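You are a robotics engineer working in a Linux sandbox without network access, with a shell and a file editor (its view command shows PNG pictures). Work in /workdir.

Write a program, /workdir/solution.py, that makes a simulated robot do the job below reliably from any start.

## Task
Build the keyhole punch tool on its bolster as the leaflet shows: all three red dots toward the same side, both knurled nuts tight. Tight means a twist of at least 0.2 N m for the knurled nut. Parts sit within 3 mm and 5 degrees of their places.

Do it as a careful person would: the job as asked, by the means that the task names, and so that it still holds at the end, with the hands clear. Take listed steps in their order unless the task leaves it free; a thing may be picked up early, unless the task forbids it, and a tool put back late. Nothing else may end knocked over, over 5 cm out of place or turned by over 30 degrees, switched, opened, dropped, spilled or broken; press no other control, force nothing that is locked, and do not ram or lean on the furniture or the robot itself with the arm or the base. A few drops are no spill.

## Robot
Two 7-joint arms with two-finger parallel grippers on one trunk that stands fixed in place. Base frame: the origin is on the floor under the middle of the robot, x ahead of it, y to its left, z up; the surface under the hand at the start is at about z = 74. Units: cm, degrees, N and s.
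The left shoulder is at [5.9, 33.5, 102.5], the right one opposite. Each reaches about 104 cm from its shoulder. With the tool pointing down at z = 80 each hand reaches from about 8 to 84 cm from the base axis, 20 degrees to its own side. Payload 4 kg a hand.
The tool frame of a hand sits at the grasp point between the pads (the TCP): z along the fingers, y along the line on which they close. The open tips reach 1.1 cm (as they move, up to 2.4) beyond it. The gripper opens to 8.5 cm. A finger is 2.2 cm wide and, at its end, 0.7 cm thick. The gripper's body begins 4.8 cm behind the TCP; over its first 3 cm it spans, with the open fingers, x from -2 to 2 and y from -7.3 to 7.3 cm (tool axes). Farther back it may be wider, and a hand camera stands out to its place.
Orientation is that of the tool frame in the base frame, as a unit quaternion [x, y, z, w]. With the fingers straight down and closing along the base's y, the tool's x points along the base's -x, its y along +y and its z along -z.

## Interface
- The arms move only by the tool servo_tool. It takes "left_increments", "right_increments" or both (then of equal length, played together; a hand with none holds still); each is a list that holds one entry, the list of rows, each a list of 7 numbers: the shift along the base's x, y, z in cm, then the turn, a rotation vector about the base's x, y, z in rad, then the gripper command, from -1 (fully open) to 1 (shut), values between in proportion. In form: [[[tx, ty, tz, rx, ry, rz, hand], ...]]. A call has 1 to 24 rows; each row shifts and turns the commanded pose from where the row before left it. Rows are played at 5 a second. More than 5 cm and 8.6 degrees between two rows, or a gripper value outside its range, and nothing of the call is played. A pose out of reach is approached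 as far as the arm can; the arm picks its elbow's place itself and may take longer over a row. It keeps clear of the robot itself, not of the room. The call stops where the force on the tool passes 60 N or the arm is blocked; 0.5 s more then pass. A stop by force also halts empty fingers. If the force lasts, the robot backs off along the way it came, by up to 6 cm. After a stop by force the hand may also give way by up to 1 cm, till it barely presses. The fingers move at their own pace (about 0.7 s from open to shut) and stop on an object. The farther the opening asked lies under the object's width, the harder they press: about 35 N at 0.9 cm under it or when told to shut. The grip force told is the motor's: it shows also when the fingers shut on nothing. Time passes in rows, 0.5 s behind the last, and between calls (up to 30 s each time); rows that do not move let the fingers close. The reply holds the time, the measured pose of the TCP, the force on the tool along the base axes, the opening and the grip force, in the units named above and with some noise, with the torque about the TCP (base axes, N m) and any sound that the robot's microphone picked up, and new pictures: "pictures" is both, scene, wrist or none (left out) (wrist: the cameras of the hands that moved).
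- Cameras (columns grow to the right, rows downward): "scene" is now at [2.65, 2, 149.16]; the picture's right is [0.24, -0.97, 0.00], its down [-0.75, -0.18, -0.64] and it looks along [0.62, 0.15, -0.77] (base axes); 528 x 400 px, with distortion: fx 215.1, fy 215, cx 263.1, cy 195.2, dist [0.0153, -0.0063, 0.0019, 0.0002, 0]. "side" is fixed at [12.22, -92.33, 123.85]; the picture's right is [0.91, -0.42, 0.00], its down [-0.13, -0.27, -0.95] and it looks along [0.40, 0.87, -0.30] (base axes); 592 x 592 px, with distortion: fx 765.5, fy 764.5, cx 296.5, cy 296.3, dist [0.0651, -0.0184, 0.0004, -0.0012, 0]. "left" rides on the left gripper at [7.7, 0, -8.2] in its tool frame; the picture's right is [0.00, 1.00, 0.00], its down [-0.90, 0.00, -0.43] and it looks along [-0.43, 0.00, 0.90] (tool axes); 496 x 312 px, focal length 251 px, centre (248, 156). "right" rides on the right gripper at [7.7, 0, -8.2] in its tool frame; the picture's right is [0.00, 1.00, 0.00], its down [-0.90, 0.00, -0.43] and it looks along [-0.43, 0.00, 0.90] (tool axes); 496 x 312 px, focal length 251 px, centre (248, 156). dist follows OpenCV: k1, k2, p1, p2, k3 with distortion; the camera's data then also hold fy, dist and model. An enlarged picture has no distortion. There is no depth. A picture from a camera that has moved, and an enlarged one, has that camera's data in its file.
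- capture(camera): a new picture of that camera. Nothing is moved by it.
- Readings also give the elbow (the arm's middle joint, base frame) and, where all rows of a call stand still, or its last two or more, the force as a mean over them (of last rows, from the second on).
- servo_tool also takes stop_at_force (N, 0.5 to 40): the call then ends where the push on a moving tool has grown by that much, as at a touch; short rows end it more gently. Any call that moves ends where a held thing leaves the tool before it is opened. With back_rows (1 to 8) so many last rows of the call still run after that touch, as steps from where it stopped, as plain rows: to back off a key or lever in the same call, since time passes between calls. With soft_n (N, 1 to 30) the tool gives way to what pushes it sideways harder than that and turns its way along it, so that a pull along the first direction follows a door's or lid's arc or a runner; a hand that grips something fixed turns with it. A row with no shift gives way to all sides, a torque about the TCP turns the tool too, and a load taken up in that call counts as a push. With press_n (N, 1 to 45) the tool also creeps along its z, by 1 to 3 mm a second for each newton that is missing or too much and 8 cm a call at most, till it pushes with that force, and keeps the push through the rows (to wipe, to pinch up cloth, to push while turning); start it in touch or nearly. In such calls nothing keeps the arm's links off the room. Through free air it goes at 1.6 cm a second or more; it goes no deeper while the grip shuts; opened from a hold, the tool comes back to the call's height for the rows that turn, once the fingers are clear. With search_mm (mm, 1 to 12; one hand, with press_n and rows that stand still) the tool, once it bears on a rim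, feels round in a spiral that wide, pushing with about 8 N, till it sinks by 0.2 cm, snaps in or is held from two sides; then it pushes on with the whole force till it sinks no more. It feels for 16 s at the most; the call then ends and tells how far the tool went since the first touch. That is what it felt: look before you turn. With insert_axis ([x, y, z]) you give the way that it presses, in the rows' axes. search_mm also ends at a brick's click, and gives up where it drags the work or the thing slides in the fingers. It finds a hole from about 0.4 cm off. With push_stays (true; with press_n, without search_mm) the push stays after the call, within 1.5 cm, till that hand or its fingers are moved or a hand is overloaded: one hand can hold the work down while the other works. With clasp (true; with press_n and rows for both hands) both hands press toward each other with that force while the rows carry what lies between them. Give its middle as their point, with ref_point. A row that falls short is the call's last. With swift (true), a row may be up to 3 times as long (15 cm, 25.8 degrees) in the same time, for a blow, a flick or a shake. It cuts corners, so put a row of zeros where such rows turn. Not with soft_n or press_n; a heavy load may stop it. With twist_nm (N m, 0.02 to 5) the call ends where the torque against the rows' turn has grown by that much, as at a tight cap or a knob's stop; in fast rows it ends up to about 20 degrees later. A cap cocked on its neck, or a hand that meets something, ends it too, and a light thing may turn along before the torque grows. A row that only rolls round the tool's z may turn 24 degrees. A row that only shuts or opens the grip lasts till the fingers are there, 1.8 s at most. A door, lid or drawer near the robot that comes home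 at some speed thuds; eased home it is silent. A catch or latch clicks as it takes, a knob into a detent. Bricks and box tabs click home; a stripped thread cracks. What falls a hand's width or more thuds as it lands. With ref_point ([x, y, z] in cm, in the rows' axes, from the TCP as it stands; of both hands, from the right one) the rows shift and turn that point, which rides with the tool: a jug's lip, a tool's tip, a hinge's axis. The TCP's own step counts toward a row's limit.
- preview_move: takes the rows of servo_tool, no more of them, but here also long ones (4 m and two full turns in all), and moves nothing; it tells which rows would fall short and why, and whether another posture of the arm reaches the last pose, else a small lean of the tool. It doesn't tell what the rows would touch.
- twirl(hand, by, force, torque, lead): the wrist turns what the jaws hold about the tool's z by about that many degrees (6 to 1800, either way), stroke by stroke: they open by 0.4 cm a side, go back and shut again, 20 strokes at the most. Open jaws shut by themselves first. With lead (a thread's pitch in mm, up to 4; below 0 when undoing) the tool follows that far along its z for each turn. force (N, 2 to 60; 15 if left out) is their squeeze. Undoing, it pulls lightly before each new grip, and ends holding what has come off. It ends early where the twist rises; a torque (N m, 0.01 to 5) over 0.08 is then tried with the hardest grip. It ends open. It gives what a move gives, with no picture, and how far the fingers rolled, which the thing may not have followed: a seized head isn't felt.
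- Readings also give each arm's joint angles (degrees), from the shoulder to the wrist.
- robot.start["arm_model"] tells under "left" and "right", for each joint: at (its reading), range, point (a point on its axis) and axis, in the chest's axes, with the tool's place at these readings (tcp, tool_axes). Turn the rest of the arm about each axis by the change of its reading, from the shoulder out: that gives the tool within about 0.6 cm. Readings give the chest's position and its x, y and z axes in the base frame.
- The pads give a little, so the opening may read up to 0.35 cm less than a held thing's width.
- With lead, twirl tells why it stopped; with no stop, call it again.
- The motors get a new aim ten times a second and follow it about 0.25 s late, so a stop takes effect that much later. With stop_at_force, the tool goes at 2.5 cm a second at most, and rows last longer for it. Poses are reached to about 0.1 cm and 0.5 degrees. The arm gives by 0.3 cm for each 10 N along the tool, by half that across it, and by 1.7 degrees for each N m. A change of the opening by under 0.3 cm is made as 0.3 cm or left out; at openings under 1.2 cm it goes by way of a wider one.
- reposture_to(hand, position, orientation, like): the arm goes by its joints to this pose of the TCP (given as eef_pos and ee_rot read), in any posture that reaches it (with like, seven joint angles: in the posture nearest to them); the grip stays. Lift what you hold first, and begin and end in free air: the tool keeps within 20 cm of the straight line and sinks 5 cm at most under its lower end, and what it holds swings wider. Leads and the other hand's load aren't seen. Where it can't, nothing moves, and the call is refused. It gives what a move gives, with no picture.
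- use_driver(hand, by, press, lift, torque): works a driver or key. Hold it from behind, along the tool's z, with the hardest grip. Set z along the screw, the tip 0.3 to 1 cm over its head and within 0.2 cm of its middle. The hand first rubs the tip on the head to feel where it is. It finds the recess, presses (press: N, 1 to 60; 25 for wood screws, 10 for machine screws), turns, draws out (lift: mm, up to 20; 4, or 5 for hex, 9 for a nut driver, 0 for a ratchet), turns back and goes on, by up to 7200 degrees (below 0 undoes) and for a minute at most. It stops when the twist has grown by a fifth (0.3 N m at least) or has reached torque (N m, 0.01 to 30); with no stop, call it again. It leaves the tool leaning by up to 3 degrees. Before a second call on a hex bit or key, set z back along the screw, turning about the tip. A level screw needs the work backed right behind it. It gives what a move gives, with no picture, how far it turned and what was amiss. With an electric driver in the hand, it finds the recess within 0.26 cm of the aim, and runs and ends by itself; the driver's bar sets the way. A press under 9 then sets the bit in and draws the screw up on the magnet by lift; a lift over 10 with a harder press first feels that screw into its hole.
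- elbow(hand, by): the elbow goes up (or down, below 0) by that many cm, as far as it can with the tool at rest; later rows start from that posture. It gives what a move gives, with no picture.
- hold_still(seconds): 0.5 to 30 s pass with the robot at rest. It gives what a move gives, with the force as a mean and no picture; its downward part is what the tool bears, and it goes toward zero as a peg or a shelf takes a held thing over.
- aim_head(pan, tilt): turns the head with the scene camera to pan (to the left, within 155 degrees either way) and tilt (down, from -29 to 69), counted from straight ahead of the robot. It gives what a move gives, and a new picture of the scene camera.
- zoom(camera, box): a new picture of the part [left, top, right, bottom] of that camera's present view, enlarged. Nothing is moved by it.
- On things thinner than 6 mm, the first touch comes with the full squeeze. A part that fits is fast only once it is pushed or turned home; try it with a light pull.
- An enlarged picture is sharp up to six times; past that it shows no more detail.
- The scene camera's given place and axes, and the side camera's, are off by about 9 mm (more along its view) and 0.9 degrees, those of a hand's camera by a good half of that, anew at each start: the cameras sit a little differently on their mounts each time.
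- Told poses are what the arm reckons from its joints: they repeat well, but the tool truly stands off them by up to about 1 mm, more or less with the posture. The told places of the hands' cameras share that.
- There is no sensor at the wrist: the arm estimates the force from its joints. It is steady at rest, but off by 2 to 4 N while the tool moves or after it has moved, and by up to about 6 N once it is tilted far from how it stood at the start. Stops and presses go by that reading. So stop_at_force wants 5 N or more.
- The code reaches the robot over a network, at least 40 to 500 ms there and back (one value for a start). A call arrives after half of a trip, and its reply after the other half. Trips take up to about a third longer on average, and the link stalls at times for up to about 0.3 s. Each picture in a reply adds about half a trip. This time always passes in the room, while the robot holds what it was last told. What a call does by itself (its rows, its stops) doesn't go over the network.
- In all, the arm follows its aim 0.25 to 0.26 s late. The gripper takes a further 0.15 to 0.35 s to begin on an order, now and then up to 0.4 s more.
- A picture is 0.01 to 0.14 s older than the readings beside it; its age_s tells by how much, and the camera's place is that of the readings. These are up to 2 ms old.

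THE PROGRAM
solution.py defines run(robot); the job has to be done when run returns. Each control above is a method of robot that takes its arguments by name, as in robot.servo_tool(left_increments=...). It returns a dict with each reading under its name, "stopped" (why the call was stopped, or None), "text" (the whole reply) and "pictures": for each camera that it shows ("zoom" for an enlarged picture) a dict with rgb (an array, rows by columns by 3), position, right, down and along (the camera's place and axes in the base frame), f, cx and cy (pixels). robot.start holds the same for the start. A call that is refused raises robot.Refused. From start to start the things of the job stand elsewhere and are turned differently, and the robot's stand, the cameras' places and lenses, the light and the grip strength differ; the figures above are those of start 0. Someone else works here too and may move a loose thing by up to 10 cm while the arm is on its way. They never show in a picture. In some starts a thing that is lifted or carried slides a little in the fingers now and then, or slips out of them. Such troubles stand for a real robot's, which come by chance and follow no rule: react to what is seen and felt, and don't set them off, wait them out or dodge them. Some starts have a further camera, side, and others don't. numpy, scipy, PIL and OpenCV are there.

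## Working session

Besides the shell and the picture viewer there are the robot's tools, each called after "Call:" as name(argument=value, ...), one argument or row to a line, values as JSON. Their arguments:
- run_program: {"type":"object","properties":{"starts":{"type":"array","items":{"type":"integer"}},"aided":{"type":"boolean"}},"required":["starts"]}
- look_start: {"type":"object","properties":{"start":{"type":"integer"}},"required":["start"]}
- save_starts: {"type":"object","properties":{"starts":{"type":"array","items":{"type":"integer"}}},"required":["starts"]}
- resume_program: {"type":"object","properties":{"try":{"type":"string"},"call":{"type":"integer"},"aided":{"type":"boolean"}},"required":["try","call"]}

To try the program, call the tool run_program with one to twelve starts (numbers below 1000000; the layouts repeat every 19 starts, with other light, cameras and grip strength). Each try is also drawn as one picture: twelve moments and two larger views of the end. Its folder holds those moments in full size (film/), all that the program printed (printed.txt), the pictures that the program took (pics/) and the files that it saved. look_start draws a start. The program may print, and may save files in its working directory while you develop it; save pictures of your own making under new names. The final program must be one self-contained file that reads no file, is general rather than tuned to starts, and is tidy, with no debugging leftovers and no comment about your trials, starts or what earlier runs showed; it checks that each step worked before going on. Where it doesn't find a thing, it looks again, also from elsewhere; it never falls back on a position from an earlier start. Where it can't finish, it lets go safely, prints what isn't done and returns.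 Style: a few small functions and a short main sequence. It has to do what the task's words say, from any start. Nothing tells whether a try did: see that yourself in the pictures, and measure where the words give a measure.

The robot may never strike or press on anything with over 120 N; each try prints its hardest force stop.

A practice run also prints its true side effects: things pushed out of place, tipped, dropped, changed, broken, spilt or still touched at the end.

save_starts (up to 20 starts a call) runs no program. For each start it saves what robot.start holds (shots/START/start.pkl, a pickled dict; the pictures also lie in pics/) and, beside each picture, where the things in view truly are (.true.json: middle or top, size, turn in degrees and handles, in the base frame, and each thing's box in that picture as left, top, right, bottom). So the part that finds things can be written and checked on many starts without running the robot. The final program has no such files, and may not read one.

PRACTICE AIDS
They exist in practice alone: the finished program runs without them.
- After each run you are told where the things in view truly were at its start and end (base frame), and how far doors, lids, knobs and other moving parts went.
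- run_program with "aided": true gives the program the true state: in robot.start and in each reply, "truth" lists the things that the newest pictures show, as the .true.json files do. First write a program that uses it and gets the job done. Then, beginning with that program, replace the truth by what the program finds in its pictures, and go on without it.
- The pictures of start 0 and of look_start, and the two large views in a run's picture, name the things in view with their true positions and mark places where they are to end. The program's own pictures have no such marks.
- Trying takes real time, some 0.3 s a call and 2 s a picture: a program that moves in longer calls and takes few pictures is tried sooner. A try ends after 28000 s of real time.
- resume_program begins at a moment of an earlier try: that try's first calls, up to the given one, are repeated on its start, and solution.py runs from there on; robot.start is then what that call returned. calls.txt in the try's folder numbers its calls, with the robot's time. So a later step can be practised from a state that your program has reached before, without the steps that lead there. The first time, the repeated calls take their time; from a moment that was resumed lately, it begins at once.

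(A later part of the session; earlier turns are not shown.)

```bash
cd /workdir && sed -n 1,600p solution.py
```

```text
"""Builds the keyhole punch tool on its bolster, step by step as the leaflet shows.

Lengths are in cm and angles in degrees. A pose is a 4x4 matrix in the base frame. Parts are found
by laying the edges of their models over the pictures, on the bench and again in the fingers.
"""
import itertools
from collections import Counter
from contextlib import suppress
from dataclasses import dataclass, replace
from functools import cached_property, lru_cache, partial
from operator import itemgetter

import cv2
import numpy as np
from scipy import fft, ndimage
from scipy.optimize import least_squares
from scipy.spatial.transform import Rotation

# ---------------------------------------------------------------- poses

X, Y, Z = np.eye(3)
FIRST = itemgetter(0)


def shift(x=0.0, y=0.0, z=0.0):
    pose = np.eye(4)
    pose[:3, 3] = x, y, z
    return pose


def turn(axis, degrees):
    pose = np.eye(4)
    pose[:3, :3] = cv2.Rodrigues(np.radians(degrees) * np.asarray(axis, float))[0]
    return pose


def frame(axes, origin):
    pose = shift(*origin)
    pose[:3, :3] = axes
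    return pose


def nudge(step):
    """The pose for a small step: a shift and a rotation vector."""
    return shift(*step[:3]) @ turn(step[3:], 1)


def inverse(pose):
    return frame(pose[:3, :3].T, -pose[:3, :3].T @ pose[:3, 3])


def apply(pose, points):
    return np.asarray(points) @ pose[:3, :3].T + pose[:3, 3]


def above(pose, height):
    return shift(z=height) @ pose


def upright(pose):
    return pose[2, 2] > 0.75


def length(vectors):
    return np.linalg.norm(vectors, axis=-1)


def unit(vectors):
    return vectors / np.maximum(length(vectors), 1e-9)[..., None]


def rotation_between(a, b):
    return Rotation.from_matrix(b[:3, :3] @ a[:3, :3].T).as_rotvec(degrees=True)


def bearing(vector):
    return np.degrees(np.arctan2(vector[1], vector[0]))


def wrapped(degrees):
    return (degrees + 180) % 360 - 180


# ---------------------------------------------------------------- shapes


def segment(a, b, gap):
    """Rows of a point and a direction along a straight edge."""
    a, b = np.asarray(a, float), np.asarray(b, float)
    count = max(1, int(length(b - a) / gap))
    points = a + (np.arange(count)[:, None] + 0.5) / count * (b - a)
    return np.hstack([points, np.tile(unit(b - a), (count, 1))])


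def slab(start, way, low, high):
    """Where rays enter and leave the space between two parallel planes."""
    way = np.where(abs(way) < 1e-9, 1e-9, way)
    a, b = (low - start) / way, (high - start) / way
    return np.minimum(a, b), np.maximum(a, b)


@dataclass
class Box:
    """An upright block; without height it is a rectangle drawn on a face."""
    dx: float
    dy: float
    z0: float
    z1: float
    x: float = 0.0
    y: float = 0.0

    def edges(self, eye, gap):
        corners = [(self.x + i * self.dx / 2, self.y + j * self.dy / 2)
                   for i, j in ((-1, -1), (1, -1), (1, 1), (-1, 1))]
        lines = [((*corners[i - 1], z), (*corners[i], z)) for i in range(4) for z in sorted({self.z0, self.z1})]
        lines += [((*c, self.z0), (*c, self.z1)) for c in corners if self.z1 > self.z0]
        return np.vstack([segment(a, b, gap) for a, b in lines])

    def crossing(self, start, way, grow):
        half = np.array([self.dx, self.dy]) / 2 + grow
        enter, leave = slab(start[:, :2] - (self.x, self.y), way[:, :2], -half, half)
        return enter.max(1), leave.min(1)

    def side_gap(self, points):
        over = abs(points[..., :2] - (self.x, self.y)) - (self.dx / 2, self.dy / 2)
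        return length(np.maximum(over, 0)) + np.minimum(over.max(-1), 0)


@dataclass
class Rod:
    """An upright cylinder; without height it is a circle drawn on a face."""
    diameter: float
    z0: float
    z1: float
    x: float = 0.0
    y: float = 0.0

    def edges(self, eye, gap):
        radius, middle = self.diameter / 2, np.array([self.x, self.y, 0])
        angle = np.linspace(0, 2 * np.pi, max(10, int(np.pi * self.diameter / gap)), endpoint=False)
        out = np.stack([np.cos(angle), np.sin(angle), 0 * angle], 1)
        rows = [np.hstack([middle + radius * out + z * Z, np.cross(Z, out)]) for z in sorted({self.z0, self.z1})]
        toward = (eye - middle) * (1, 1, 0)
        if self.z1 > self.z0 and length(toward) > 1.2 * radius:
            for sign in (-1, 1):
                spread = sign * np.degrees(np.arccos(radius / length(toward)))
                foot = middle + radius * apply(turn(Z, spread), unit(toward))
                rows.append(segment(foot + self.z0 * Z, foot + self.z1 * Z, gap))
        return np.vstack(rows)

    def crossing(self, start, way, grow):
        start, way = start[:, :2] - (self.x, self.y), way[:, :2]
        a, b = np.maximum((way ** 2).sum(1), 1e-9), (start * way).sum(1)
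        square = b * b - a * ((start ** 2).sum(1) - (self.diameter / 2 + grow) ** 2)
        root = np.sign(square) * np.sqrt(abs(square))
        return (-b - root) / a, (-b + root) / a

    def side_gap(self, points):
        return length(points[..., :2] - (self.x, self.y)) - self.diameter / 2


def hidden(points, eye, solids, pose, grow):
    """Which points lie behind or in the solids, as seen from the eye."""
    start = apply(inverse(pose), points)
    way = apply(inverse(pose), eye) - start
    behind = np.zeros(len(points), bool)
    for solid in solids:
        enter, leave = solid.crossing(start, way, grow)
        low, high = slab(start[:, 2], way[:, 2], solid.z0 - grow, solid.z1 + grow)
        behind |= np.maximum(np.maximum(enter, low), 0) < np.minimum(np.minimum(leave, high), 1)
    return behind


def gap_to(points, solids, pose):
    """How far each point is from the solids; below zero inside."""
    local = apply(inverse(pose), points)
    gaps = []
    for solid in solids:
        side, rise = solid.side_gap(local), np.maximum(solid.z0 - local[..., 2], local[..., 2] - solid.z1)
        gaps.append(np.hypot(np.maximum(side, 0), np.maximum(rise, 0)) + np.minimum(np.maximum(side, rise), 0))
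    return np.min(gaps, 0)


# ---------------------------------------------------------------- the kit

BENCH = 74.0
BOTH = (-1, 1)
ROUND = 0


def circles(diameter, z, xs=(0,), ys=(0,)):
    return [Rod(diameter, z, z, x, y) for x in xs for y in ys]


def ends(*shapes):
    """The outlines that the shapes leave on a lower and an upper face."""
    return [replace(shape, z0=z, z1=z) for shape in shapes for z in (shape.z0, shape.z1)]


def pair(offset):
    return -offset, offset


def bores(diameter, depth, offset):
    return [Rod(diameter, 0, depth, x) for x in pair(offset)]


@dataclass(eq=False)
class Kind:
    """The model of a part, with its origin in the middle of its foot."""
    name: str
    solids: list
    marks: list
    face: float          # height of the top face by which it is recognised
    period: int          # the turn after which it looks the same again
    colour: str = "grey"
    dot: float = 0.0     # y of its red dot
    tumbles: tuple = ()  # the angles by which it may come to rest tipped over

    @cached_property
    def height(self):
        return max(shape.z1 for shape in self.solids + self.marks)

    @cached_property
    def hull(self):
        return np.vstack([solid.edges(100 * X, 0.7)[:, :3] for solid in self.solids])

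    @cached_property
    def radius(self):
        return length(self.hull[:, :2]).max()

    @property
    def middle(self):
        return self.height / 2 * Z

    @property
    def size(self):
        """How far it may reach out from its middle, however it lies."""
        return max(self.radius, self.height / 2)


@dataclass(eq=False)
class Thing:
    kind: Kind
    pose: np.ndarray
    seat: "Seat" = None  # once it is fitted

    @property
    def place(self):
        return self.pose[:3, 3]


PINS = [Rod(0.6, 2.8, 3.58, x, y) for x in pair(5.2) for y in pair(2.8)]
BOLSTER = Kind("bolster", [Box(22, 11, 0, 2.8)] + PINS,
               [Box(2.63, 3.43, 2.8, 2.8)] + circles(2.22, 2.8, pair(3.2)) + circles(1.6, 2.8, pair(8.2))
               + circles(1.0, 2.8, ys=[-4.2]), 2.8, 360, dot=-4.2)
TRAY = Kind("tray", [Box(23.2, 21.6, 0, 2.8)],
            [Box(1.5, 2.3, 2.8, 2.8, 2.9, 7.2)] + circles(1.08, 2.8, [8.7], [0, 7.2])
            + circles(1.68, 2.8, [-8.7, -2.9], [7.2]), 2.8, 360)
LEAFLET = Kind("leaflet", [Box(42.4, 30.3, -12, 0.3, 0, 15.15)], [], 0.3, 360)
LEAFLET_SLOPE = 60
KEY_DIE = Kind("keyhole die", [Box(2.6, 3.4, 0.15, 2.2)],
               circles(0.56, 2.2, ys=[-1.3]) + [Box(2.3, 3.1, 0, 0)]
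               + ends(Rod(0.7, 0, 2.2, 0, 0.3), Box(0.35, 0.84, 0, 2.2, 0, -0.42)),
               2.2, 360, dot=-1.3, tumbles=(90, 180))
ROUND_DIE = Kind("round die", [Rod(2.18, 0.15, 2.18)], ends(Rod(0.64, 0, 2.2)) + circles(1.88, 0),
                 2.2, ROUND, tumbles=(90, 180))
GUIDE = Kind("stock guide", [Box(1.2, 8, 0, 1.1)], ends(*(Rod(0.64, 0, 1.1, 0, y) for y in pair(2.8))),
             1.1, 180, "brass", tumbles=(90,))
PILLAR = Kind("guide pillar", [Rod(1.6, 0.3, 9.1)], ends(Rod(1.2, 0, 9.4)), 9.4, ROUND, tumbles=(90,))
STRIPPER = Kind("stripper plate", [Box(20, 5.2, 0, 0.8)],
                ends(Box(0.97, 1.96, 0, 0.8), *bores(1.64, 0.8, 8.2), *bores(0.74, 0.8, 3.2)), 0.8, 180, tumbles=(90,))
SPRING = Kind("die spring", [Rod(2.79, 0.06, 2.96)], ends(Rod(1.74, 0, 3)), 3, ROUND, "blue", tumbles=(90,))
PUNCH_PLATE = Kind("punch plate", [Box(20, 4.4, 0, 0.9)] + [Rod(0.6, 0.9, 3.75, x) for x in pair(5.2)],
                   ends(Box(1.42, 2.22, 0, 0.9), *bores(1.64, 0.9, 8.2), *bores(1.0, 0.9, 3.2))
                   + circles(0.4, 3.9, pair(5.2)), 0.9, 180, tumbles=(90, 123))
KEY_PUNCH = Kind("keyhole punch", [Box(1.97, 2.76, 4.23, 4.97), Box(1.4, 2.2, 2, 4.23), Rod(0.66, 0, 2, 0, 0.3),
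                                   Box(0.3, 0.9, 0, 2, 0, -0.37)], circles(0.72, 5, ys=[-0.9]),
                 5, 360, dot=-0.9, tumbles=(83,))
ROUND_PUNCH = Kind("round punch", [Rod(1.42, 4.1, 4.98), Rod(1, 1.96, 4.1), Rod(0.6, 0, 1.96)], [],
                   5, ROUND, tumbles=(84,))
SHANK_PLATE = Kind("shank plate", [Box(12.8, 4.4, 0, 0.8), Rod(2.46, 0.8, 3.67)],
                   ends(*bores(0.7, 0.8, 5.2)) + circles(2.24, 3.8), 0.8, 180, tumbles=(90, 109, 180))
NUT = Kind("knurled nut", [Rod(2.44, 0.3, 1.28), Rod(1.4, 0, 0.3)], ends(Rod(0.7, 0, 1.3)),
           1.3, ROUND, tumbles=(90, 180))
PLATES = STRIPPER, PUNCH_PLATE, SHANK_PLATE


@dataclass
class Hold:
    """Where the fingers take a part: its width there, and a frame between their tips with y on their closing line."""
    width: float
    tips: np.ndarray


def hold(width, z, yaw=0, y=0):
    return Hold(width, shift(0, y, z) @ turn(Z, yaw))


HOLDS = {
    KEY_DIE: [hold(3.4, 1.5), hold(2.6, 1.5, 90)],
    ROUND_DIE: [hold(2.2, 1.5)],
    GUIDE: [hold(1.2, 0.2, 90, y) for y in pair(2.6)] + [hold(8.0, 0.2)],
    PILLAR: [hold(1.6, 6.8)],
    STRIPPER: [hold(5.2, 0.15)],
    SPRING: [hold(2.8, 1.0)],
    PUNCH_PLATE: [hold(4.4, 0.15)],
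    KEY_PUNCH: [hold(2.8, 4.28), hold(2.0, 4.28, 90)],
    ROUND_PUNCH: [hold(1.5, 4.28)],
    SHANK_PLATE: [hold(4.4, 0.15)] + [hold(2.46, 1.8, yaw) for yaw in range(0, 180, 45)],
    NUT: [hold(2.46, 0.35)],
}


def holds(kind, pose):
    """The ways to take the part as it rests: a plate on edge by its faces, other tumbled parts across a level axis."""
    if upright(pose):
        return HOLDS[kind]
    size, steepest = [*np.ptp(kind.hull, axis=0)[:2], kind.height], np.argmax(abs(pose[2, :3]))
    up, found = np.eye(3)[steepest] * np.sign(pose[2, steepest]), []
    if kind in PLATES and steepest == 1:
        tips = kind.face / 2 * Z + (size[1] / 2 - 0.8) * up
        return [Hold(kind.face, frame(np.transpose([np.cross(Z, up), Z, up]), tips))]
    for index, across in enumerate((X, Y, Z)):
        near_top = max(HOLDS[kind][0].tips[2, 3] + 0.37, min(1.7, kind.height))
        tips = (kind.height / 2 if 2 in (index, steepest) else near_top) * Z - (size[steepest] / 2 - 0.22) * up
        if index != steepest and size[index] < 8.1:
            found.append(Hold(size[index], frame(np.transpose([np.cross(across, up), across, up]), tips)))
    return found


def spare_holds(kind, ways):
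    """The holds, and the same holds farther along a long part."""
    moved = [replace(way, tips=way.tips @ shift(along)) for way in ways for along in (-7, -5, -2.5, 2.5, 5, 7)]
    return ways + [way for way in moved
                   if all(gap_to(apply(way.tips, [(-0.7, 0, 0.5), (0.7, 0, 0.5)]), kind.solids[:1], np.eye(4)) < 0)]


def both_ways(kind, pose):
    """The pose and, for a part with a red dot, the same turned round."""
    return [pose, pose @ turn(Z, 180)] if kind.dot else [pose]


def turned_over(kind, pose, axis, degrees):
    """The part turned about an axis of its own through its middle."""
    return pose @ shift(*kind.middle) @ turn(axis, degrees) @ shift(*-kind.middle)


def resting(kind, pose, spot):
    """The part turned as in pose, lying with its middle over the spot."""
    middle, lowest = apply(pose, kind.middle), apply(pose, np.vstack([kind.hull, [0, 0, 0]]))[:, 2].min()
    return shift(*(spot - np.r_[middle[:2], lowest])) @ pose


def tipped(kind, angles):
    """The part tipped by these angles onto each of its different sides."""
    return [turn(Y, angle) @ turn(Z, side) for angle in angles
            for side in (range(0, 360, 90) if kind.dot and 0 < angle < 180 else [90 * (kind in PLATES)])]


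@dataclass(eq=False)
class Seat:
    """A part's place on the bolster, and how far it slides into or over others to get there."""
    kind: Kind
    x: float
    z: float
    depth: float


THREAD, PITCH = 0.6, 0.1
STEPS = [Seat(kind, x, z, depth) for kind, xs, z, depth in (
    (KEY_DIE, [0], 1.4, 1.4), (ROUND_DIE, pair(3.2), 1.4, 1.4), (GUIDE, pair(5.2), 2.8, 0.92),
    (PILLAR, pair(8.2), 0.4, 2.4), (STRIPPER, [0], 3.9, 5.9), (SPRING, pair(8.2), 4.7, 5.1),
    (PUNCH_PLATE, [0], 7.7, 2.1), (KEY_PUNCH, [0], 4.4, 4.2), (ROUND_PUNCH, pair(3.2), 4.4, 4.2),
    (SHANK_PLATE, [0], 9.4, 2.2), (NUT, pair(5.2), 10.2 + THREAD, 1.4 - THREAD)) for x in xs]
TRAY_HOLES = {PILLAR: [(-8.7, 7.2), (-2.9, 7.2)], KEY_PUNCH: [(2.9, 7.2)], ROUND_PUNCH: [(8.7, 0), (8.7, 7.2)]}

# ---------------------------------------------------------------- seeing

LEVEL = (1, 1, 0.05, 0.2, 0.2, 5)  # how far a guess may be off, in shift and turn, for a part that rests level
ASKEW = (1, 1, 1, 12, 12, 12)      # the same for a part that may lean on something
FAIR, SURE = 0.38, 0.55            # the shares of its edges at which a part seems to be there, and surely is


def slopes(image, blur):
    smooth = cv2.GaussianBlur(image, (0, 0), blur)
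    return cv2.Sobel(smooth, cv2.CV_32F, 1, 0, scale=1 / 8), cv2.Sobel(smooth, cv2.CV_32F, 0, 1, scale=1 / 8)


def sample(image, pixels):
    return cv2.remap(image, pixels.astype(np.float32), None, cv2.INTER_LINEAR, borderMode=cv2.BORDER_REPLICATE)


class View:
    """A picture with its camera's pose, as told and as corrected, and what may stand in its way."""

    def __init__(self, picture, told, error, blinds=(), shrink=1):
        self.told, self.pose, self.blinds = told, told @ error, list(blinds)
        image = picture["rgb"].astype(np.float32) / 255
        image = cv2.resize(image, None, fx=1 / shrink, fy=1 / shrink, interpolation=cv2.INTER_AREA)
        self.focal, self.centre = picture["f"] / shrink, np.array([picture["cx"], picture["cy"]]) / shrink - 0.5
        self.lab = cv2.cvtColor(image, cv2.COLOR_RGB2Lab) * np.float32([1, 1.5, 1.5])
        self.size = np.array(self.lab.shape[1::-1])
        self.slopes = slopes(self.lab, 0.9)
        self.grain = max(0.12, np.percentile(np.hypot(*map(length, self.slopes)), 30))
        self.explained = np.zeros(self.lab.shape[:2], np.uint8)  # where edges are known to belong to other things

    @property
    def eye(self):
        return self.pose[:3, 3]

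    def project(self, points, camera=None):
        local = apply(inverse(self.pose if camera is None else camera), points)
        return local[..., :2] / np.maximum(local[..., 2:], 1e-3) * self.focal + self.centre

    def margin(self, pixels):
        return np.minimum(pixels, self.size - 1 - pixels).min(-1)

    def scale(self, point):
        """Pixels per cm at this point."""
        return self.focal / max(1.0, apply(inverse(self.pose), point)[2])

    def sees(self, points, others=()):
        seen = self.margin(self.project(points)) > 3
        for thing in self.blinds + list(others):
            seen[seen] = ~hidden(points[seen], self.eye, thing.kind.solids, thing.pose, 0.04)
        return seen

    def colours(self, points):
        return sample(self.lab, self.project(points)[None])[0] / (1, 1.5, 1.5)


def outline(kind, pose, eye, gap):
    """The model's edges that face the eye, in the model's frame."""
    local = apply(inverse(pose), eye)
    edges = np.vstack([shape.edges(local, gap) for shape in kind.solids + kind.marks])
    return edges[~hidden(edges[:, :3], local, kind.solids, np.eye(4), -0.01)]


def explain(view, things):
    """Marks the edges of these things in the view, so that they are not taken for those of another."""
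    for thing in things:
        points = apply(thing.pose, outline(thing.kind, thing.pose, view.eye, 0.08)[:, :3])
        for point in points[view.sees(points, [other for other in things if other is not thing])]:
            pixel = np.rint(view.project(point)).astype(int)
            cv2.circle(view.explained, pixel, int(1.5 + 0.08 * view.scale(point)), 1, -1)


def edge_map(views, centre, cells, cell):
    """The edges seen on a level plane, as complex numbers at twice their normal's angle."""
    steps = (np.arange(cells) - cells // 2) * cell
    grid = centre + np.stack([*np.meshgrid(steps, steps), np.zeros((cells, cells))], -1)
    edges, best = np.zeros((cells, cells), np.complex64), np.full((cells, cells), 2.0)
    for view in views:
        pixels = view.project(grid)
        margin = view.margin(pixels)
        if not (margin > best).any():
            continue
        span = max(1.0, view.scale(centre) * cell)
        gx, gy = slopes(sample(cv2.GaussianBlur(view.lab, (0, 0), 0.4 * span), pixels), 0.9)
        slope = (gx + 1j * gy) * (sample(view.explained, pixels) == 0)[..., None]
        value = (slope ** 2).sum(-1) / ((abs(slope) ** 2).sum(-1) + (2.5 * view.grain) ** 2)
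        edges[margin > best] = value[margin > best]
        best = np.maximum(best, margin)
    return edges


def scan(views, kind, pose, radius, turns, cell, count=1):
    """The likeliest poses of a part that is shifted by up to radius and turned by up to turns from pose."""
    eye = views[0].eye
    middle = apply(pose, kind.middle)
    level = np.median(apply(pose, [kind.face * Z] if upright(pose) else outline(kind, pose, eye, cell)[:, :3])[:, 2])
    centre = np.array([*middle[:2], level])
    band = 1.5 * cell * (eye[2] - level) / radius
    cells = cv2.getOptimalDFTSize(int(2 * (radius + kind.radius + min(band, kind.height) + 0.5) / cell)
                                  + int((not upright(pose)) * kind.height / cell))
    spectrum = fft.fft2(edge_map(views, centre, cells, cell))
    period = kind.period if abs(pose[2, 2]) > 0.9 else 360
    turns = min(turns, period / 2)
    extent = length((apply(pose, kind.hull) - centre)[:, :2]).max()
    half = int(np.radians(turns) * extent / cell / 2 + 0.5)
    poses = [shift(*centre) @ turn(Z, angle) @ shift(*-centre) @ pose
             for angle in np.arange(-half, half + 1) * turns / (half + 0.5)]
    best, which = np.full((cells, cells), -1.0, np.float32), np.zeros((cells, cells), int)
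    for index, turned in enumerate(poses):
        edges = outline(kind, turned, eye, cell)
        edges = edges[abs(apply(turned, edges[:, :3])[:, 2] - level) < band]
        rays = apply(turned, [edges[:, :3], edges[:, :3] + 0.01 * edges[:, 3:]]) - eye
        spots, ahead = ((eye + rays * (level - eye[2]) / rays[..., 2:] - centre) / cell) @ [1, 1j, 0]
        stencil = np.zeros((cells, cells), np.complex64)
        np.add.at(stencil, (np.rint(spots.imag).astype(int) % cells, np.rint(spots.real).astype(int) % cells),
                  -np.exp(2j * np.angle(ahead - spots)) / max(1, len(spots)))
        match = fft.ifft2(spectrum * fft.fft2(stencil).conj()).real
        which[match > best] = index
        best = np.maximum(best, match)
    rows, columns = np.nonzero(best == ndimage.maximum_filter(best, 7))
    offsets = (np.stack([columns, rows], 1) - cells // 2) * cell
    order = [i for i in np.argsort(-best[rows, columns]) if abs(offsets[i]).max() <= radius]
    return [shift(*offsets[i]) @ poses[which[rows[i], columns[i]]] for i in order[:count]]


class Trace:
    """The edges of a picture that lie within reach (pixels) of each visible point of a model's outline."""

    def __init__(self, view, camera, kind, pose, others, reach):
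        self.view = view
        pose = view.pose @ inverse(camera) @ pose
        edges = outline(kind, pose, view.eye, max(3 / view.scale(pose[:3, 3]), kind.radius / 50))
        self.in_frame = (view.margin(view.project(apply(pose, edges[:, :3]))) > 0).sum()
        edges = edges[view.sees(apply(pose, edges[:, :3]), others)]
        columns, rows = np.rint(view.project(apply(pose, edges[:, :3]))).astype(int).T
        edges = edges[view.explained[rows, columns] == 0]
        self.points = edges[:, :3]
        self.pixels = view.project(apply(pose, self.points))
        along = unit(view.project(apply(pose, self.points + 0.01 * edges[:, 3:])) - self.pixels)
        self.normals = along[:, ::-1] * (1, -1)
        steps = np.arange(-reach - 1.0, reach + 2.0)
        strength = np.zeros((len(edges), len(steps)))
        if len(edges):
            gx, gy = (sample(g, self.pixels[:, None] + steps[:, None] * self.normals[:, None]) for g in view.slopes)
            across, lengthwise = (length(gx * d[:, :1, None] + gy * d[:, 1:, None]) for d in (self.normals, along))
            strength = np.sqrt(np.maximum(across ** 2 - 2 * lengthwise ** 2, 0)) / view.grain
        a, b, c = strength[:, :-2], strength[:, 1:-1], strength[:, 2:]
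        self.offsets = steps[1:-1] + np.clip(0.5 * (a - c) / np.minimum(a - 2 * b + c, -1e-6), -0.5, 0.5)
        self.strength = b * ((b >= a) & (b > c))

    def moved(self, camera, pose):
        return ((self.view.project(apply(pose, self.points), camera) - self.pixels) * self.normals).sum(1)


def fit(sights, spread, reaches=(6, 3), others=(), least=0.0):
    """Finds the step, expected within spread, for which the models of sights(step) lie best on the pictures.

    sights gives (view, camera pose, kind, pose) for each. Also returns the share of the visible edges that
    were found, which is cut down if less than the share least of them is visible.
    """
    spread = np.asarray(spread, float)
    step, found = np.zeros(len(spread)), 0.0
    for reach in reaches:
        traces = [Trace(*sight, others, reach) for sight in sights(step)]
        offsets, strength = (np.vstack([getattr(t, name) for t in traces]) for name in ("offsets", "strength"))
        if len(offsets) < 12:
            return step, 0.0
        effect = np.array([np.concatenate([t.moved(s[1], s[3]) for t, s in zip(traces, sights(step + probe))])
                           for probe in 1e-4 * np.eye(len(step))]).T / 1e-4
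        change, rows = np.zeros(len(step)), np.arange(len(offsets))
        trust = strength ** 2 / (strength ** 2 + 6)
        worth = np.concatenate([np.full(len(t.points), 15 / max(30, len(t.points))) for t in traces])
        for slack in np.geomspace(0.8 * reach, 1.2, 8):
            closeness = 1 / (1 + ((offsets - (effect @ change)[:, None]) / slack) ** 2)
            chosen = rows, np.argmax(trust * strength ** 0.3 * closeness, 1)
            weight = (trust * closeness ** 2)[chosen] * worth
            normal = effect.T @ (effect * weight[:, None]) + np.diag(spread ** -2)
            change = np.linalg.solve(normal, effect.T @ (weight * offsets[chosen]) - step / spread ** 2)
        step = step + change
        found = (trust * closeness)[chosen].sum() / max(len(offsets), least * sum(t.in_frame for t in traces))
    return step, found


def refine(views, kind, pose, spread, reaches=(6, 3), others=(), pivot=None):
    """Fits one part's pose. spread gives the likely shifts and turns in the frame pivot."""
    pivot = shift(*apply(pose, kind.middle)) if pivot is None else pivot
    rest = inverse(pivot) @ pose
    step, found = fit(lambda s: [(v, v.pose, kind, pivot @ nudge(s) @ rest) for v in views],
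                      spread, reaches, others, 0.3)
    return pivot @ nudge(step) @ rest, found


def colour_at(views, points, others=()):
    """The typical colour (L, a, b) of those points that are in sight, or None."""
    shown = [(view, points[view.sees(points, others)]) for view in views]
    colours = [view.colours(seen) for view, seen in shown if len(seen)]
    return np.median(np.vstack(colours), 0) if colours else None


def dot_agrees(views, kind, pose, others=()):
    """From 0 to 1, how well the red dot agrees with the pose: it has to be redder than the place opposite."""
    spot = np.array([[0, 0, 0], [0.1, 0, 0], [-0.1, 0, 0], [0, 0.1, 0], [0, -0.1, 0]])
    facing = [view for view in views if unit(apply(inverse(pose), view.eye) - kind.face * Z)[2] > 0.15]
    here, there = (colour_at(facing, apply(pose, spot + (0, y, kind.face)), others) for y in (kind.dot, -kind.dot))
    if here is None:
        return 0.3 if there is not None and there[1] > 12 else 0.9
    return np.interp(here[1] - (0 if there is None else there[1]), [-10, 3, 12], [0.3, 0.45, 1])


def colour_fits(views, kind, pose, others):
    hull = apply(pose, kind.hull)
    top = hull[abs(hull[:, 2] - apply(pose, kind.face * Z)[2]) < 0.4] if upright(pose) else hull
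    colour = colour_at(views, top + 0.3 * (top.mean(0) - top), others)
    low, high = {"grey": (-20, 8.5), "brass": (14, 99), "blue": (-99, -8)}[kind.colour]
    return colour is not None and low < colour[2] < high


def amid_wood(views, kind, pose, others):
    ring = Rod(2 * (kind.radius if upright(pose) else kind.size) + 1, 0, 0).edges(Z, 0.3)[:, :3]
    foot = np.r_[apply(pose, kind.middle)[:2], apply(pose, kind.hull)[:, 2].min()]
    colour = colour_at(views, foot + ring, [*others, Thing(kind, pose)])
    return colour is None or colour[2] > 4
```

```bash
cd /workdir && sed -n 601,1150p solution.py
```

```text
def rough_matches(views, kind, rest, radius, window=20.0):
    """Poses within radius of the pose rest in which the part might be, sought window by window."""
    cell = max(np.clip(0.08 * np.sqrt(kind.radius), 0.1, 0.3), 0.9 / views[0].scale(rest[:3, 3]))
    count = int(np.ceil(radius / window))
    window, poses = radius / count, []
    for x, y in itertools.product(np.linspace(window - radius, radius - window, count), repeat=2):
        top = apply(shift(x, y) @ rest, kind.face * Z)
        near = [view for view in views if view.margin(view.project(top)) > -0.8 * window * view.scale(top)]
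        if near:
            poses += scan(near, kind, shift(x, y) @ rest, window + 0.1, 180, cell, 3 + int(window / kind.radius / 5))
    return [way for pose in poses for way in both_ways(kind, pose)] if upright(rest) else poses


def judge(views, kind, pose, others, reaches=(5, 3), spread=LEVEL):
    """Fits a part that rests near pose. Returns its pose and, from 0 to 1, how well its edges and its dot agree."""
    pose, share = refine(views, kind, pose, spread, reaches, others)
    return pose, share * (dot_agrees(views, kind, pose, others) if kind.dot else 1)


def best_of(matches):
    return max(matches, key=lambda match: match[1])

# ---------------------------------------------------------------- arms

DOWN = turn(Y, 180)
CAMERA_MOUNT = shift(7.68, 0, -8.12) @ turn(Y, -25.47) @ turn(Z, 90)
FULL_OPENING = 8.54
UPPER_ARM, FOREARM, WRIST_BACK = 42.1, 31.4, 31.0
ARM_REACH = 72.0
ELBOW_UP = [-5, 10, 0, 85, 0, 85, 0]


class Stuck(Exception):
    """The job cannot be finished."""


class Trouble(Stuck):
    """A step did not work out, and may be tried again."""


def tip_reach(opening):
    """How far the finger tips stand out beyond the TCP."""
    return np.interp(opening, [0, 1.3, 2.6, 4.3, 5.6, 7, 8.5], [2.36, 2.39, 2.34, 2.18, 1.96, 1.62, 1.08])


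@lru_cache(maxsize=None)
def gripper(opening, whole=True):
    """The model of a whole hand with its camera, or of its fingers alone, in the tool frame."""
    tip = tip_reach(opening)
    root = tip - 3.8
    sections = (2.2, 0, 0.75, root, tip), (1.6, 0.75, 1.4, root, tip - 0.55), (3.9, -0.4, 3.8, -4.8, root)
    fingers = [Box(wide, outer - inner, back, front, 0, side * (opening + inner + outer) / 2)
               for side in BOTH for wide, inner, outer, back, front in sections]
    body = [Box(4, 14.6, -7.8, -4.8), Rod(9, -31, -7.8), Box(16.6, 4, -12.5, -7.4, 2.5)]
    return Kind("hand", fingers + body * whole, [], 0, 360)


def zoom_box(picture_size, pixels):
    """The box, of the picture's shape and within it, that holds the pixels."""
    low, high = np.clip([pixels.min(0), pixels.max(0)], 0, picture_size)
    half = picture_size / 2 * np.clip(((high - low) / picture_size).max(), 1 / 6, 0.98)
    middle = np.clip((low + high) / 2, half + 1, picture_size - half - 1)
    return np.r_[middle - half, middle + half].tolist()


def told_camera(picture):
    axes = np.transpose([picture["right"], picture["down"], picture["along"]])
    return frame(Rotation.from_matrix(axes).as_matrix(), picture["position"])


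def wrist_of(pose):
    return pose[:3, 3] - WRIST_BACK * pose[:3, 2]


def backed(tool, distance):
    """The tool's pose drawn back upward, square to the line on which the fingers close."""
    return shift(*distance * unit(Z - tool[2, 1] * tool[:3, 1])) @ tool


def lean_and_yaw(pose):
    """Splits a tool pose into its lean from the plumb line, as a rotation vector, and its turn about it."""
    axis = np.cross(-Z, pose[:3, 2])
    lean = unit(axis) * np.degrees(np.arctan2(length(axis), -pose[2, 2]))
    return lean, bearing(-(turn(lean, -1) @ pose)[:3, 0])


def eased(rows):
    """Shares of a way of so many rows at full speed, with a soft start and end."""
    count = int(np.ceil(rows)) + 2
    speed = np.minimum(1, np.minimum(np.arange(count) + 1, np.arange(count)[::-1] + 0.5) / 2.5)
    if speed.sum() < rows:
        return eased(rows + 1)
    return np.cumsum(speed) / speed.sum()


def line(start, goal, pace=2.5):
    """Poses on the straight way to a near goal, up to pace cm apart."""
    way, spin = (goal - start)[:3, 3], rotation_between(start, goal)
    return [frame((turn(spin, share) @ start)[:3, :3], start[:3, 3] + share * way)
            for share in eased(max(length(way) / pace, length(spin) / 8))]


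class Arm:
    def __init__(self, robot, side):
        self.robot, self.side = robot, side
        model = robot.start["arm_model"][side]
        self.shoulder = np.add(robot.start["chest position"], model["point"][1])
        self.roll_sense = np.sign(np.dot(model["axis"][-1], model["tool_axes"][2]))
        self.lens = View(robot.start["pictures"][side], np.eye(4), np.eye(4))
        self.camera_error = np.eye(4)
        self.read(robot.start)
        self.aim, self.opening = self.pose, FULL_OPENING
        self.load = None  # what the fingers hold, as a thing in the tool frame

    def read(self, reply):
        axes = Rotation.from_quat(reply[self.side + "_ee_rot"]).as_matrix()
        self.pose = frame(axes, reply[self.side + "_eef_pos"])
        self.force = np.array(reply[self.side + "_contact_force"])
        self.width = reply[self.side + "_grip_width"]
        self.joints = reply[self.side + "_joint angles"]

    def roll(self, pose):
        """The wrist's turn for this pose; it cannot pass through 0 or 360."""
        return (lean_and_yaw(pose)[1] - bearing(wrist_of(pose) - self.shoulder)) % 360

    def bend(self, pose):
        """The angle between the forearm and the tool for this pose, with the elbow up."""
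        out = wrist_of(pose) - self.shoulder
        drop = np.arccos((FOREARM ** 2 + out @ out - UPPER_ARM ** 2) / (2 * FOREARM * length(out)))
        forearm = apply(turn(unit(np.array([-out[1], out[0], 0])), np.degrees(drop)), unit(out))
        return np.degrees(np.arccos(min(1, forearm @ pose[:3, 2])))

    def play(self, poses, **options):
        """Leads the tool through the poses; tells whether it was stopped on the way."""
        grip = float(np.clip(1 - 2 * self.opening / FULL_OPENING, -1, 1))
        for first in range(0, len(poses), 24):
            way = [self.aim] + poses[first:first + 24]
            rows = [[*(b - a)[:3, 3].tolist(), *np.radians(rotation_between(a, b)).tolist(), grip]
                    for a, b in zip(way, way[1:])]
            reply = self.robot.servo_tool(**{self.side + "_increments": [rows]}, **options)
            self.read(reply)
            self.aim = way[-1]
            stopped = reply["stopped"] or "out of reach" in reply["text"]
            if stopped or "press_n" in options:
                self.aim = self.pose
            if self.load and (self.width < self.opening + 0.25 or "left the tool" in str(stopped)):
                name, self.load = self.load.kind.name, None
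                raise Trouble(f"the {name} slipped out of the fingers")
            if stopped:
                return True
        return False

    def move(self, goal, pace=2.5, **options):
        return self.play(line(self.aim, goal, pace) + [goal] * 2, **options)

    def stroke(self, way, press):
        """Presses down, strokes along the way and lifts off; returns the pose and the force at the stroke's end."""
        poses = [self.aim] * 8 + line(self.aim, shift(*way) @ self.aim, 0.35)
        self.play(poses, press_n=press, insert_axis=[0, 0, -1])
        felt = self.pose, self.force
        self.move(above(self.aim, 5), 1.5)
        self.aim = self.pose
        return felt

    def grip(self, opening):
        self.opening = opening
        self.play([self.aim] * 3)

    def look(self, points, margin=0.5):
        """An enlarged picture of the points from this hand's camera."""
        around = np.vstack([points + margin * way for way in (X, -X, Y, -Y)])
        pixels = self.lens.project(around, self.pose @ CAMERA_MOUNT @ self.camera_error)
        picture = self.robot.zoom(camera=self.side, box=zoom_box(self.lens.size, pixels))["pictures"]["zoom"]
        self.aim = self.pose = frame((told_camera(picture) @ inverse(CAMERA_MOUNT))[:3, :3], self.pose[:3, 3])
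        hand = Thing(gripper(round(self.width + 0.1, 1), False), self.pose)
        return View(picture, self.pose @ CAMERA_MOUNT, self.camera_error, [hand], 1 + (picture["f"] > 800))

    def sweep(self, start, goal):
        """Poses from start to goal: the wrist goes straight and rolls the way round that its joint allows."""
        a, b = (np.r_[wrist_of(p)[:2], p[2, 3], lean_and_yaw(p)[0], self.roll(p)] for p in (start, goal))
        swing = wrapped(bearing(b[:3] - self.shoulder) - bearing(a[:3] - self.shoulder))
        angle = abs(b[6] - a[6] + swing) + 0.5 * abs(swing) + length(b[3:6] - a[3:6])
        poses = []
        for share in eased(max(length((goal - start)[:3, 3]) / 4, angle / 8)):
            now = a + share * (b - a)
            pose = turn(now[3:6], 1) @ turn(Z, now[6] + bearing(now[:3] - self.shoulder)) @ DOWN
            poses.append(shift(*(now[:2] + WRIST_BACK * pose[:2, 2]), now[2]) @ pose)
        return poses

    def rest_pose(self, roll):
        out = np.sign(self.shoulder[1]) * 5
        return shift(*self.shoulder[:2], BENCH + 37) @ turn(Z, out) @ shift(38) @ turn(Z, roll) @ DOWN

    def unwind(self):
        """Goes to rest beside the bench's work area, elbow up and wrist in the middle of its range."""
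        rest = self.rest_pose(180)
        with suppress(self.robot.Refused):
            self.read(self.robot.reposture_to(hand=self.side, position=rest[:3, 3].tolist(), like=ELBOW_UP,
                                              orientation=Rotation.from_matrix(rest[:3, :3]).as_quat().tolist()))
            self.aim = rest


# ---------------------------------------------------------------- planning

TILTS = (0, 7.5, 15, 22.5, 30, 36, 45, 54)
HANDY = np.array([50, 0])  # where both hands work with ease


@dataclass
class Goal:
    """Where a part is to be set, how far it slides in to get there, and the thing that takes it."""
    pose: np.ndarray
    depth: float = 0.0
    base: Thing = None
    seat: Seat = None


@dataclass
class Plan:
    """How a part is moved: the tool's pose on the part, and the part's poses before and after."""
    cost: float
    arm: Arm
    width: float
    opening: float
    grasp: np.ndarray
    start: np.ndarray
    goal: Goal


def gaps(kind, pose, things):
    """How far a body stays from the bench and from each thing near it."""
    hull = apply(pose, kind.hull)
    found = [hull[:, 2].min() - BENCH]
    for thing in things:
        if length(hull - thing.place).min() < np.hypot(thing.kind.radius, thing.kind.height) + 3:
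            found.append(min(gap_to(hull, thing.kind.solids, thing.pose).min(),
                             gap_to(apply(thing.pose, thing.kind.hull), kind.solids, pose).min()))
    return np.array(found)


def strain(arm, pose, rise):
    """How awkward this tool pose, and the way up from it, is for the arm; infinite if out of reach."""
    if -pose[2, 2] < np.cos(np.radians(56)):
        return np.inf
    stretch = [length(wrist_of(above(pose, height)) - arm.shoulder) for height in (0, rise)]
    lean, roll = length(lean_and_yaw(pose)[0]), abs(arm.roll(pose) - 180)
    off_bench = wrist_of(pose)[0] < 24 or not min(-55, pose[1, 3] - 2) < wrist_of(pose)[1] < max(45, pose[1, 3] + 2)
    if max(stretch) > ARM_REACH or min(stretch) < 27 or roll > 155 or off_bench or arm.bend(above(pose, rise)) > 104:
        return np.inf
    return lean / 10 + (roll / 150) ** 2 + max(0, max(stretch) - 68) / 5


def crowding(pose, opening, things):
    """How close the hand comes to other things in this pose; infinite if it would touch one."""
    room = gaps(gripper(opening), pose, things)
    return 4 * (np.maximum(0, 0.8 - room) ** 2).sum() if room.min() > 0.04 else np.inf


def alike(kind, pose):
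    """The poses in which the part looks and serves the same."""
    return [pose @ turn(Z, angle) for angle in range(0, 360, kind.period or 15)]


def grasp_pose(tips, tilt, width):
    """The tool's pose on the part. Tilted about their closing line, the fingers take it with their lower corners."""
    side = np.sign(tilt)
    corner = tips @ DOWN @ shift(-side * max(0, 1.1 - abs(tilt) / 30))
    return corner @ turn(Y, tilt) @ shift(1.1 * side, 0, -tip_reach(width))


def easiest(arm, kind, grasp, opening, goals, things):
    """The cost of the goal that, in one of its turns, is easiest with this grasp, and that goal."""
    options = [replace(goal, pose=pose) for goal in goals for pose in alike(kind, goal.pose)]
    best = np.inf, None
    for cost, goal in sorted(((strain(arm, g.pose @ grasp, max(8, g.depth + 5)), g) for g in options), key=FIRST):
        if cost >= best[0]:
            break
        best = min(best, (cost + crowding(goal.pose @ grasp, opening, things), goal), key=FIRST)
    return best


def plan_move(arms, kind, start, goals, things, tilts=TILTS):
    """The easiest way for one hand to bring a part from start to one of the goals, or None."""
    flips = (0,) if kind.period == ROUND and abs(start[2, 2]) > 0.9 else (0, 180)
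    usual = holds(kind, start)
    for (ways, finger_room), tilt in itertools.product(((usual, 1.0), (spare_holds(kind, usual), 0.5)), tilts):
        plans = []
        for arm, way, flip, lean in itertools.product(arms, ways, flips, {-tilt, tilt}):
            grasp = grasp_pose(way.tips @ turn(Z, flip), lean, way.width)
            opening = min(way.width + finger_room, FULL_OPENING)
            taking, begin = easiest(arm, kind, grasp, opening, [Goal(start)], things)
            leaving, end = easiest(arm, kind, grasp, opening, goals if begin else [], things)
            if end:
                cost = taking + leaving + 3 * (way.width + 1 - opening)
                plans.append(Plan(cost, arm, way.width, opening, grasp, begin.pose, end))
        if plans:
            return min(plans, key=lambda plan: plan.cost)
    return None


def plan_pick(arms, kind, pose, things, tilts=TILTS):
    return plan_move(arms, kind, pose, [Goal(pose)], things, tilts)


def ways_out(arms, part, things, tried):
    """Shifts along the bench that bring the part into the open; first those after which it can be gripped.

    Spots that were tried before come last. What would roll away goes sideways by a short stroke only.
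    """
    def repeats(way):
        return sum(length(apply(part.pose, part.kind.middle) + way - spot) < 0.8 * length(way) for spot in tried)

    def cramped(way):
        rooms = np.concatenate([gaps(part.kind, shift(*(share * way + 0.3 * Z)) @ part.pose, things)
                                for share in np.linspace(0.15, 1, 6)])
        return (np.maximum(0, 3 - rooms) ** 2 + 50 * (rooms < 0)).sum() + 2 * length((part.place + way)[:2] - HANDY)

    rolls = part.kind.period == ROUND and abs(part.pose[2, 2]) < 0.7
    along = bearing(part.pose[:3, 2 if rolls else np.argmax(np.ptp(part.kind.hull, axis=0))])
    ways = []
    for stroke, spacing in ((4, 180), (8, 180), (1.5, 18)) if rolls else ((4, 18), (8, 18)):
        around = [stroke * turn(Z, along + aside)[:3, 0] for aside in range(0, 360, spacing)]
        ways += sorted(around, key=lambda way: (repeats(way), cramped(way)))[:4]
    return sorted(ways, key=lambda way: (
        repeats(way), not plan_pick(arms, part.kind, shift(*way) @ part.pose, things), cramped(way)))


def plan_drag(arms, part, way, things):
    """The cost, the arm and the tool's pose for drawing the part that way under the shut finger tips."""
    plumb = apply(part.pose, holds(part.kind, part.pose)[0].tips[:3, 3]) + np.outer(np.arange(6, 0, -0.05), Z)
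    top = plumb[np.argmin(np.maximum(0, gap_to(plumb, part.kind.solids, part.pose)))]
    options = []
    for arm, tilt, yaw, ahead in itertools.product(arms, range(-30, 31, 10), range(0, 360, 30), (0, 0.5)):
        tool = grasp_pose(shift(*(top + ahead * unit(way))) @ turn(Z, yaw), tilt, 0)
        cost = sum(strain(arm, pose, 6) + crowding(pose, 0, things) for pose in (tool, shift(*way) @ tool))
        options.append((cost + ahead, arm, tool))
    return min(options, key=FIRST)


def route(arm, goal, things):
    """Tool poses up to goal, high enough for the hand and its load to pass over everything."""
    bodies = [Thing(gripper(round(max(arm.opening, arm.width), 1)), np.eye(4))] + [arm.load] * bool(arm.load)
    for height in np.arange(BENCH + 10, BENCH + 36, 1.5):
        up, over = (above(pose, max(0, height - pose[2, 3])) for pose in (arm.aim, goal))
        way = arm.sweep(up, over)
        rooms = (gaps(body.kind, pose @ body.pose, things) for pose in way for body in bodies)
        if all(room[0] > 6.5 and room.min() > 1.8 for room in rooms):
            break
    return line(arm.aim, up) + way + line(over, goal) + [goal] * 2


def travel(arm, goal, things):
    """Brings the tool to goal; if its joints hold it up, the arm starts afresh from its resting posture."""
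    if arm.play(route(arm, goal, things)):
        arm.move(above(arm.aim, max(0, BENCH + 30 - arm.aim[2, 3])))
        arm.unwind()
        if arm.play(route(arm, goal, things)):
            raise Trouble("the arm was held up on its way")
    if abs(arm.joints[2]) > 35:
        arm.read(arm.robot.elbow(hand=arm.side, by=20))
        arm.play([arm.aim] * 2)


# ---------------------------------------------------------------- finding things

BENCH_GRID = np.stack(np.meshgrid(np.arange(28, 98, 0.3), np.arange(-54, 54, 0.3), BENCH + 1.5), -1)[:, :, 0]


class Cell:
    """The robot and what is known about the things on the bench."""

    def __init__(self, robot):
        self.robot = robot
        self.arms = [Arm(robot, "left"), Arm(robot, "right")]
        self.head_error = np.eye(4)
        self.bolster = self.tray = None
        self.first_look = None  # the bench's colours before anything was moved
        self.last_had = None    # the spot on the bench over which a part was last lost
        self.finds = []         # where searches have ended
        self.drags = []         # where parts were to be dragged from and to
        self.tight = []         # the nuts that are tight
        self.square = True      # whether the punch plate is taken to sit in the middle of its play
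        self.things = []

    def besides(self, part):
        return [thing for thing in self.things if thing is not part]

    def near(self, spot, radius):
        return [thing for thing in self.things if length((thing.place - spot)[:2]) < radius + 2 * thing.kind.size]

    def loose(self):
        return [thing for thing in self.things if thing.kind in HOLDS and not thing.seat]

    def missing(self, kind):
        return sum(seat.kind is kind for seat in STEPS) - sum(thing.kind is kind for thing in self.things)

    def forget(self, part, pose):
        """Gives up the part's place; it was last had at this pose."""
        self.things.remove(part)
        self.last_had = np.r_[pose[:2, 3], BENCH + 1.5]

    def free_seats(self):
        return [seat for seat in STEPS if not any(thing.seat is seat for thing in self.things)]

    def goal(self, seat):
        base = next((thing for thing in self.things if thing.kind is PUNCH_PLATE and thing.seat), self.bolster)
        return Goal(self.bolster.pose @ shift(seat.x, 0, seat.z), seat.depth, base, seat)


def make_way(cell, arm=None):
    """Sends all arms but this one to rest."""
    for other in cell.arms:
        if other is not arm and length((other.aim - other.rest_pose(180))[:3, 3]) > 3:
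            travel(other, other.rest_pose(180), cell.things)


def overview(cell):
    """The head camera's whole view, and enlarged views that together cover the bench."""
    make_way(cell)
    picture = cell.robot.aim_head(pan=0, tilt=50)["pictures"]["scene"]
    whole, tiles = View(picture, told_camera(picture), cell.head_error), []
    for x, y in itertools.product((42, 80), (-40, 0, 40)):
        box = zoom_box(whole.size, whole.project([(x, y + side * 25, BENCH + 1) for side in BOTH]))
        picture = cell.robot.zoom(camera="scene", box=box)["pictures"]["zoom"]
        tiles.append(View(picture, told_camera(picture), cell.head_error))
    return whole, tiles


def yellowness(tiles):
    """How yellow the bench looks at each point of its grid."""
    pixels = [view.project(BENCH_GRID) for view in tiles]
    margins = np.array([view.margin(p) for view, p in zip(tiles, pixels)])
    colours = [sample(cv2.GaussianBlur(view.lab, (0, 0), 1.5), p)[..., 2] for view, p in zip(tiles, pixels)]
    return np.where(margins.max(0) > 0, np.choose(margins.argmax(0), colours), np.nan)


def find_fixture(views, kind, rest, radius):
    """A large block on the bench. Its outline tells little about its turn, so each quarter turn is tried."""
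    guesses = [pose @ turn(Z, angle) for pose in rough_matches(views, kind, rest, radius)
               if np.any([view.sees(apply(pose, kind.hull)) for view in views], 0).mean() > 0.9
               for angle in range(0, 360, 90)]
    fits = [refine(views, kind, pose, (1, 1, 1, 1, 1, 5), (14, 8, 5, 3)) for pose in guesses]
    pose, share = best_of(fits + [(rest, 0)])
    if share < FAIR:
        raise Trouble(f"the {kind.name} is not to be seen")
    eye = views[0].eye
    place = eye + (pose[:3, 3] - eye) * (BENCH - eye[2]) / (pose[2, 3] - eye[2])
    return Thing(kind, shift(*place) @ turn(Z, bearing(pose[:3, 0])))


def find_leaflet(view, bolster):
    """The sloping board behind the bolster."""
    guesses = (shift(*bolster.place) @ shift(x, y) @ turn(Z, -90) @ turn(X, LEAFLET_SLOPE)
               for x in range(14, 36, 4) for y in range(-16, 17, 4))
    face = Kind("page", [], [replace(LEAFLET.solids[0], z0=LEAFLET.face)], LEAFLET.face, 360)
    face.radius = LEAFLET.radius
    pose, _ = best_of(refine([view], face, guess, [4, 4, 0.3, 0.5, 0.5, 4], (8, 5, 3)) for guess in guesses)
    return Thing(LEAFLET, pose)


def calibrate_head(cell, views):
    """Corrects the head camera's pose by the bolster, which the hands have measured."""
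    true = cell.bolster.pose
    seen = refine(views, BOLSTER, scan(views, BOLSTER, true, 6, 4, 0.2)[0], [1, 1, 1.5, 1, 1, 5], (8, 5, 3))[0]
    view, points, spread = views[0], BOLSTER.hull[::15], np.array([0.6, 0.6, 1, 0.6, 0.6, 0.6])
    step = least_squares(lambda s: np.r_[s / spread, np.ravel(
        view.project(apply(true, points), view.told @ nudge(s)) - view.project(apply(seen, points)))], np.zeros(6)).x
    cell.head_error = nudge(step)


def calibrate_hand(cell, arm):
    """Finds how the hand's camera sits on its mount, and the bolster's exact pose, from views all round."""
    bolster = cell.bolster
    out = (bolster.place - arm.shoulder) * (1, 1, 0)
    spot = shift(*bolster.place) @ turn(Z, bearing(out)) @ shift(-max(0, length(out) - 67))
    views, seen = [], []
    for aside, height, roll in ((7, 22, 180), (0, 16, 60), (0, 16, 180), (0, 16, 300), (-7, 22, 180)):
        travel(arm, spot @ shift(0, aside, height) @ turn(Z, roll) @ DOWN, cell.things)
        view = arm.look(apply(bolster.pose, BOLSTER.hull), 2.5)
        pose = scan([view], BOLSTER, bolster.pose, 5, 6, 0.12)[0]
        pose, share = refine([view], BOLSTER, pose, [1, 1, 1, 1, 1, 3], (10, 6, 3), pivot=above(pose, BOLSTER.face))
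        if share > 0.45:
            views.append(view)
            seen.append(apply(inverse(view.pose) @ pose, BOLSTER.hull[::15]))
    if len(views) < 3:
        raise Trouble("the hand's camera does not show the bolster")
    spread = np.array([0.5, 0.5, 0.5, 0.6, 0.6, 0.6, 3, 3, 0.01, 0.02, 0.02, 3])
    step = least_squares(lambda s: np.r_[0.2 * s / spread, np.ravel(
        [apply(v.told @ nudge(s[:6]), points) - apply(bolster.pose @ nudge(s[6:]), BOLSTER.hull[::15])
         for v, points in zip(views, seen)])], np.zeros(12)).x
    step += fit(lambda s: [(v, v.told @ nudge((step + s)[:6]), BOLSTER, bolster.pose @ nudge((step + s)[6:]))
                           for v in views], spread, (5, 3))[0]
    arm.camera_error, bolster.pose = nudge(step[:6]), bolster.pose @ nudge(step[6:])
    for view in views:
        view.pose = view.told @ arm.camera_error
    bolster.pose, votes = best_of((pose, sum(dot_agrees([view], BOLSTER, pose) == 1 for view in views))
                                  for pose in both_ways(BOLSTER, bolster.pose))
    if not votes:
        raise Trouble("the bolster's red dot is not to be seen")


def sockets(cell, kind, things):
    """The holes of the tray in which the part can stand, as far as the things leave them free."""
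    holes = [way for x, y in TRAY_HOLES.get(kind, []) for way in both_ways(kind, cell.tray.pose @ shift(x, y, 0.3))]
    others = [thing for thing in things if thing is not cell.tray]
    return [Goal(hole, TRAY.face - 0.3, cell.tray) for hole in holes if all(gaps(kind, hole, others)[1:] > 0.5)]


def overlaps(kind, pose, things):
    """Whether the part would reach well into one of the things, with its edges or with its core."""
    core = np.outer((0.4, 1, 1.6), kind.middle)
    depths = -gap_to(core, kind.solids, np.eye(4))
    return gaps(kind, pose, things).min() < -0.45 or any(
        any(gap_to(apply(pose, core), thing.kind.solids, thing.pose) < depths - 0.45) for thing in things)


def plausible(cell, views, kind, pose):
    """Whether a part could stand there: clear of the other things, and on the bench, the tray or the bolster."""
    if not colour_fits(views, kind, pose, cell.things) or overlaps(kind, pose, cell.things):
        return False
    if pose[2, 3] > BENCH + 1:
        return any(gap_to(pose[:3, 3] - Z, base.kind.solids, base.pose) < 0 for base in (cell.tray, cell.bolster))
    return amid_wood(views, kind, pose, cell.things)


def matches(cell, views, kind):
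    """Where a part of this kind is seen, best match first."""
    rests = [(shift(58, 0, BENCH), 54, 1), (above(cell.tray.pose, TRAY.face), 12, 1 if kind.height < 3.5 else 0.8),
             (above(cell.bolster.pose, BOLSTER.face), 12, 0.7)]
    found, window = [], 3.6 if kind.height > 4 * kind.radius else 18
    for rest, radius, likelihood in rests:
        for pose in rough_matches(views, kind, rest, radius, window):
            if plausible(cell, views, kind, pose):
                pose, share = judge(views, kind, pose, cell.things)
                found.append((pose, share * likelihood))
    holes = sockets(cell, kind, cell.things) + [cell.goal(s) for s in STEPS if s.kind is PILLAR and kind is ROUND_PUNCH]
    for hole in holes:
        pose, share = judge(views, kind, hole.pose, cell.things, spread=(0.2, 0.2, 0.05, 0.5, 0.5, 1))
        found.append((pose, share * (1.5 if kind is PILLAR else 1)))
    return sorted(found, key=lambda match: -match[1])


def take_stock(cell, views):
    """Finds the parts that the head camera shows, the most distinctive first."""
    for kind in (PILLAR, SPRING, KEY_DIE, NUT, ROUND_DIE, PUNCH_PLATE, STRIPPER, SHANK_PLATE, GUIDE,
                 KEY_PUNCH, ROUND_PUNCH):
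        for pose, share in matches(cell, views, kind):
            top = apply(pose, (kind.face - 0.3) * Z)
            free = all(gap_to(top, thing.kind.solids, thing.pose) > 0.4 for thing in cell.things)
            if cell.missing(kind) and share > 0.42 and free:
```

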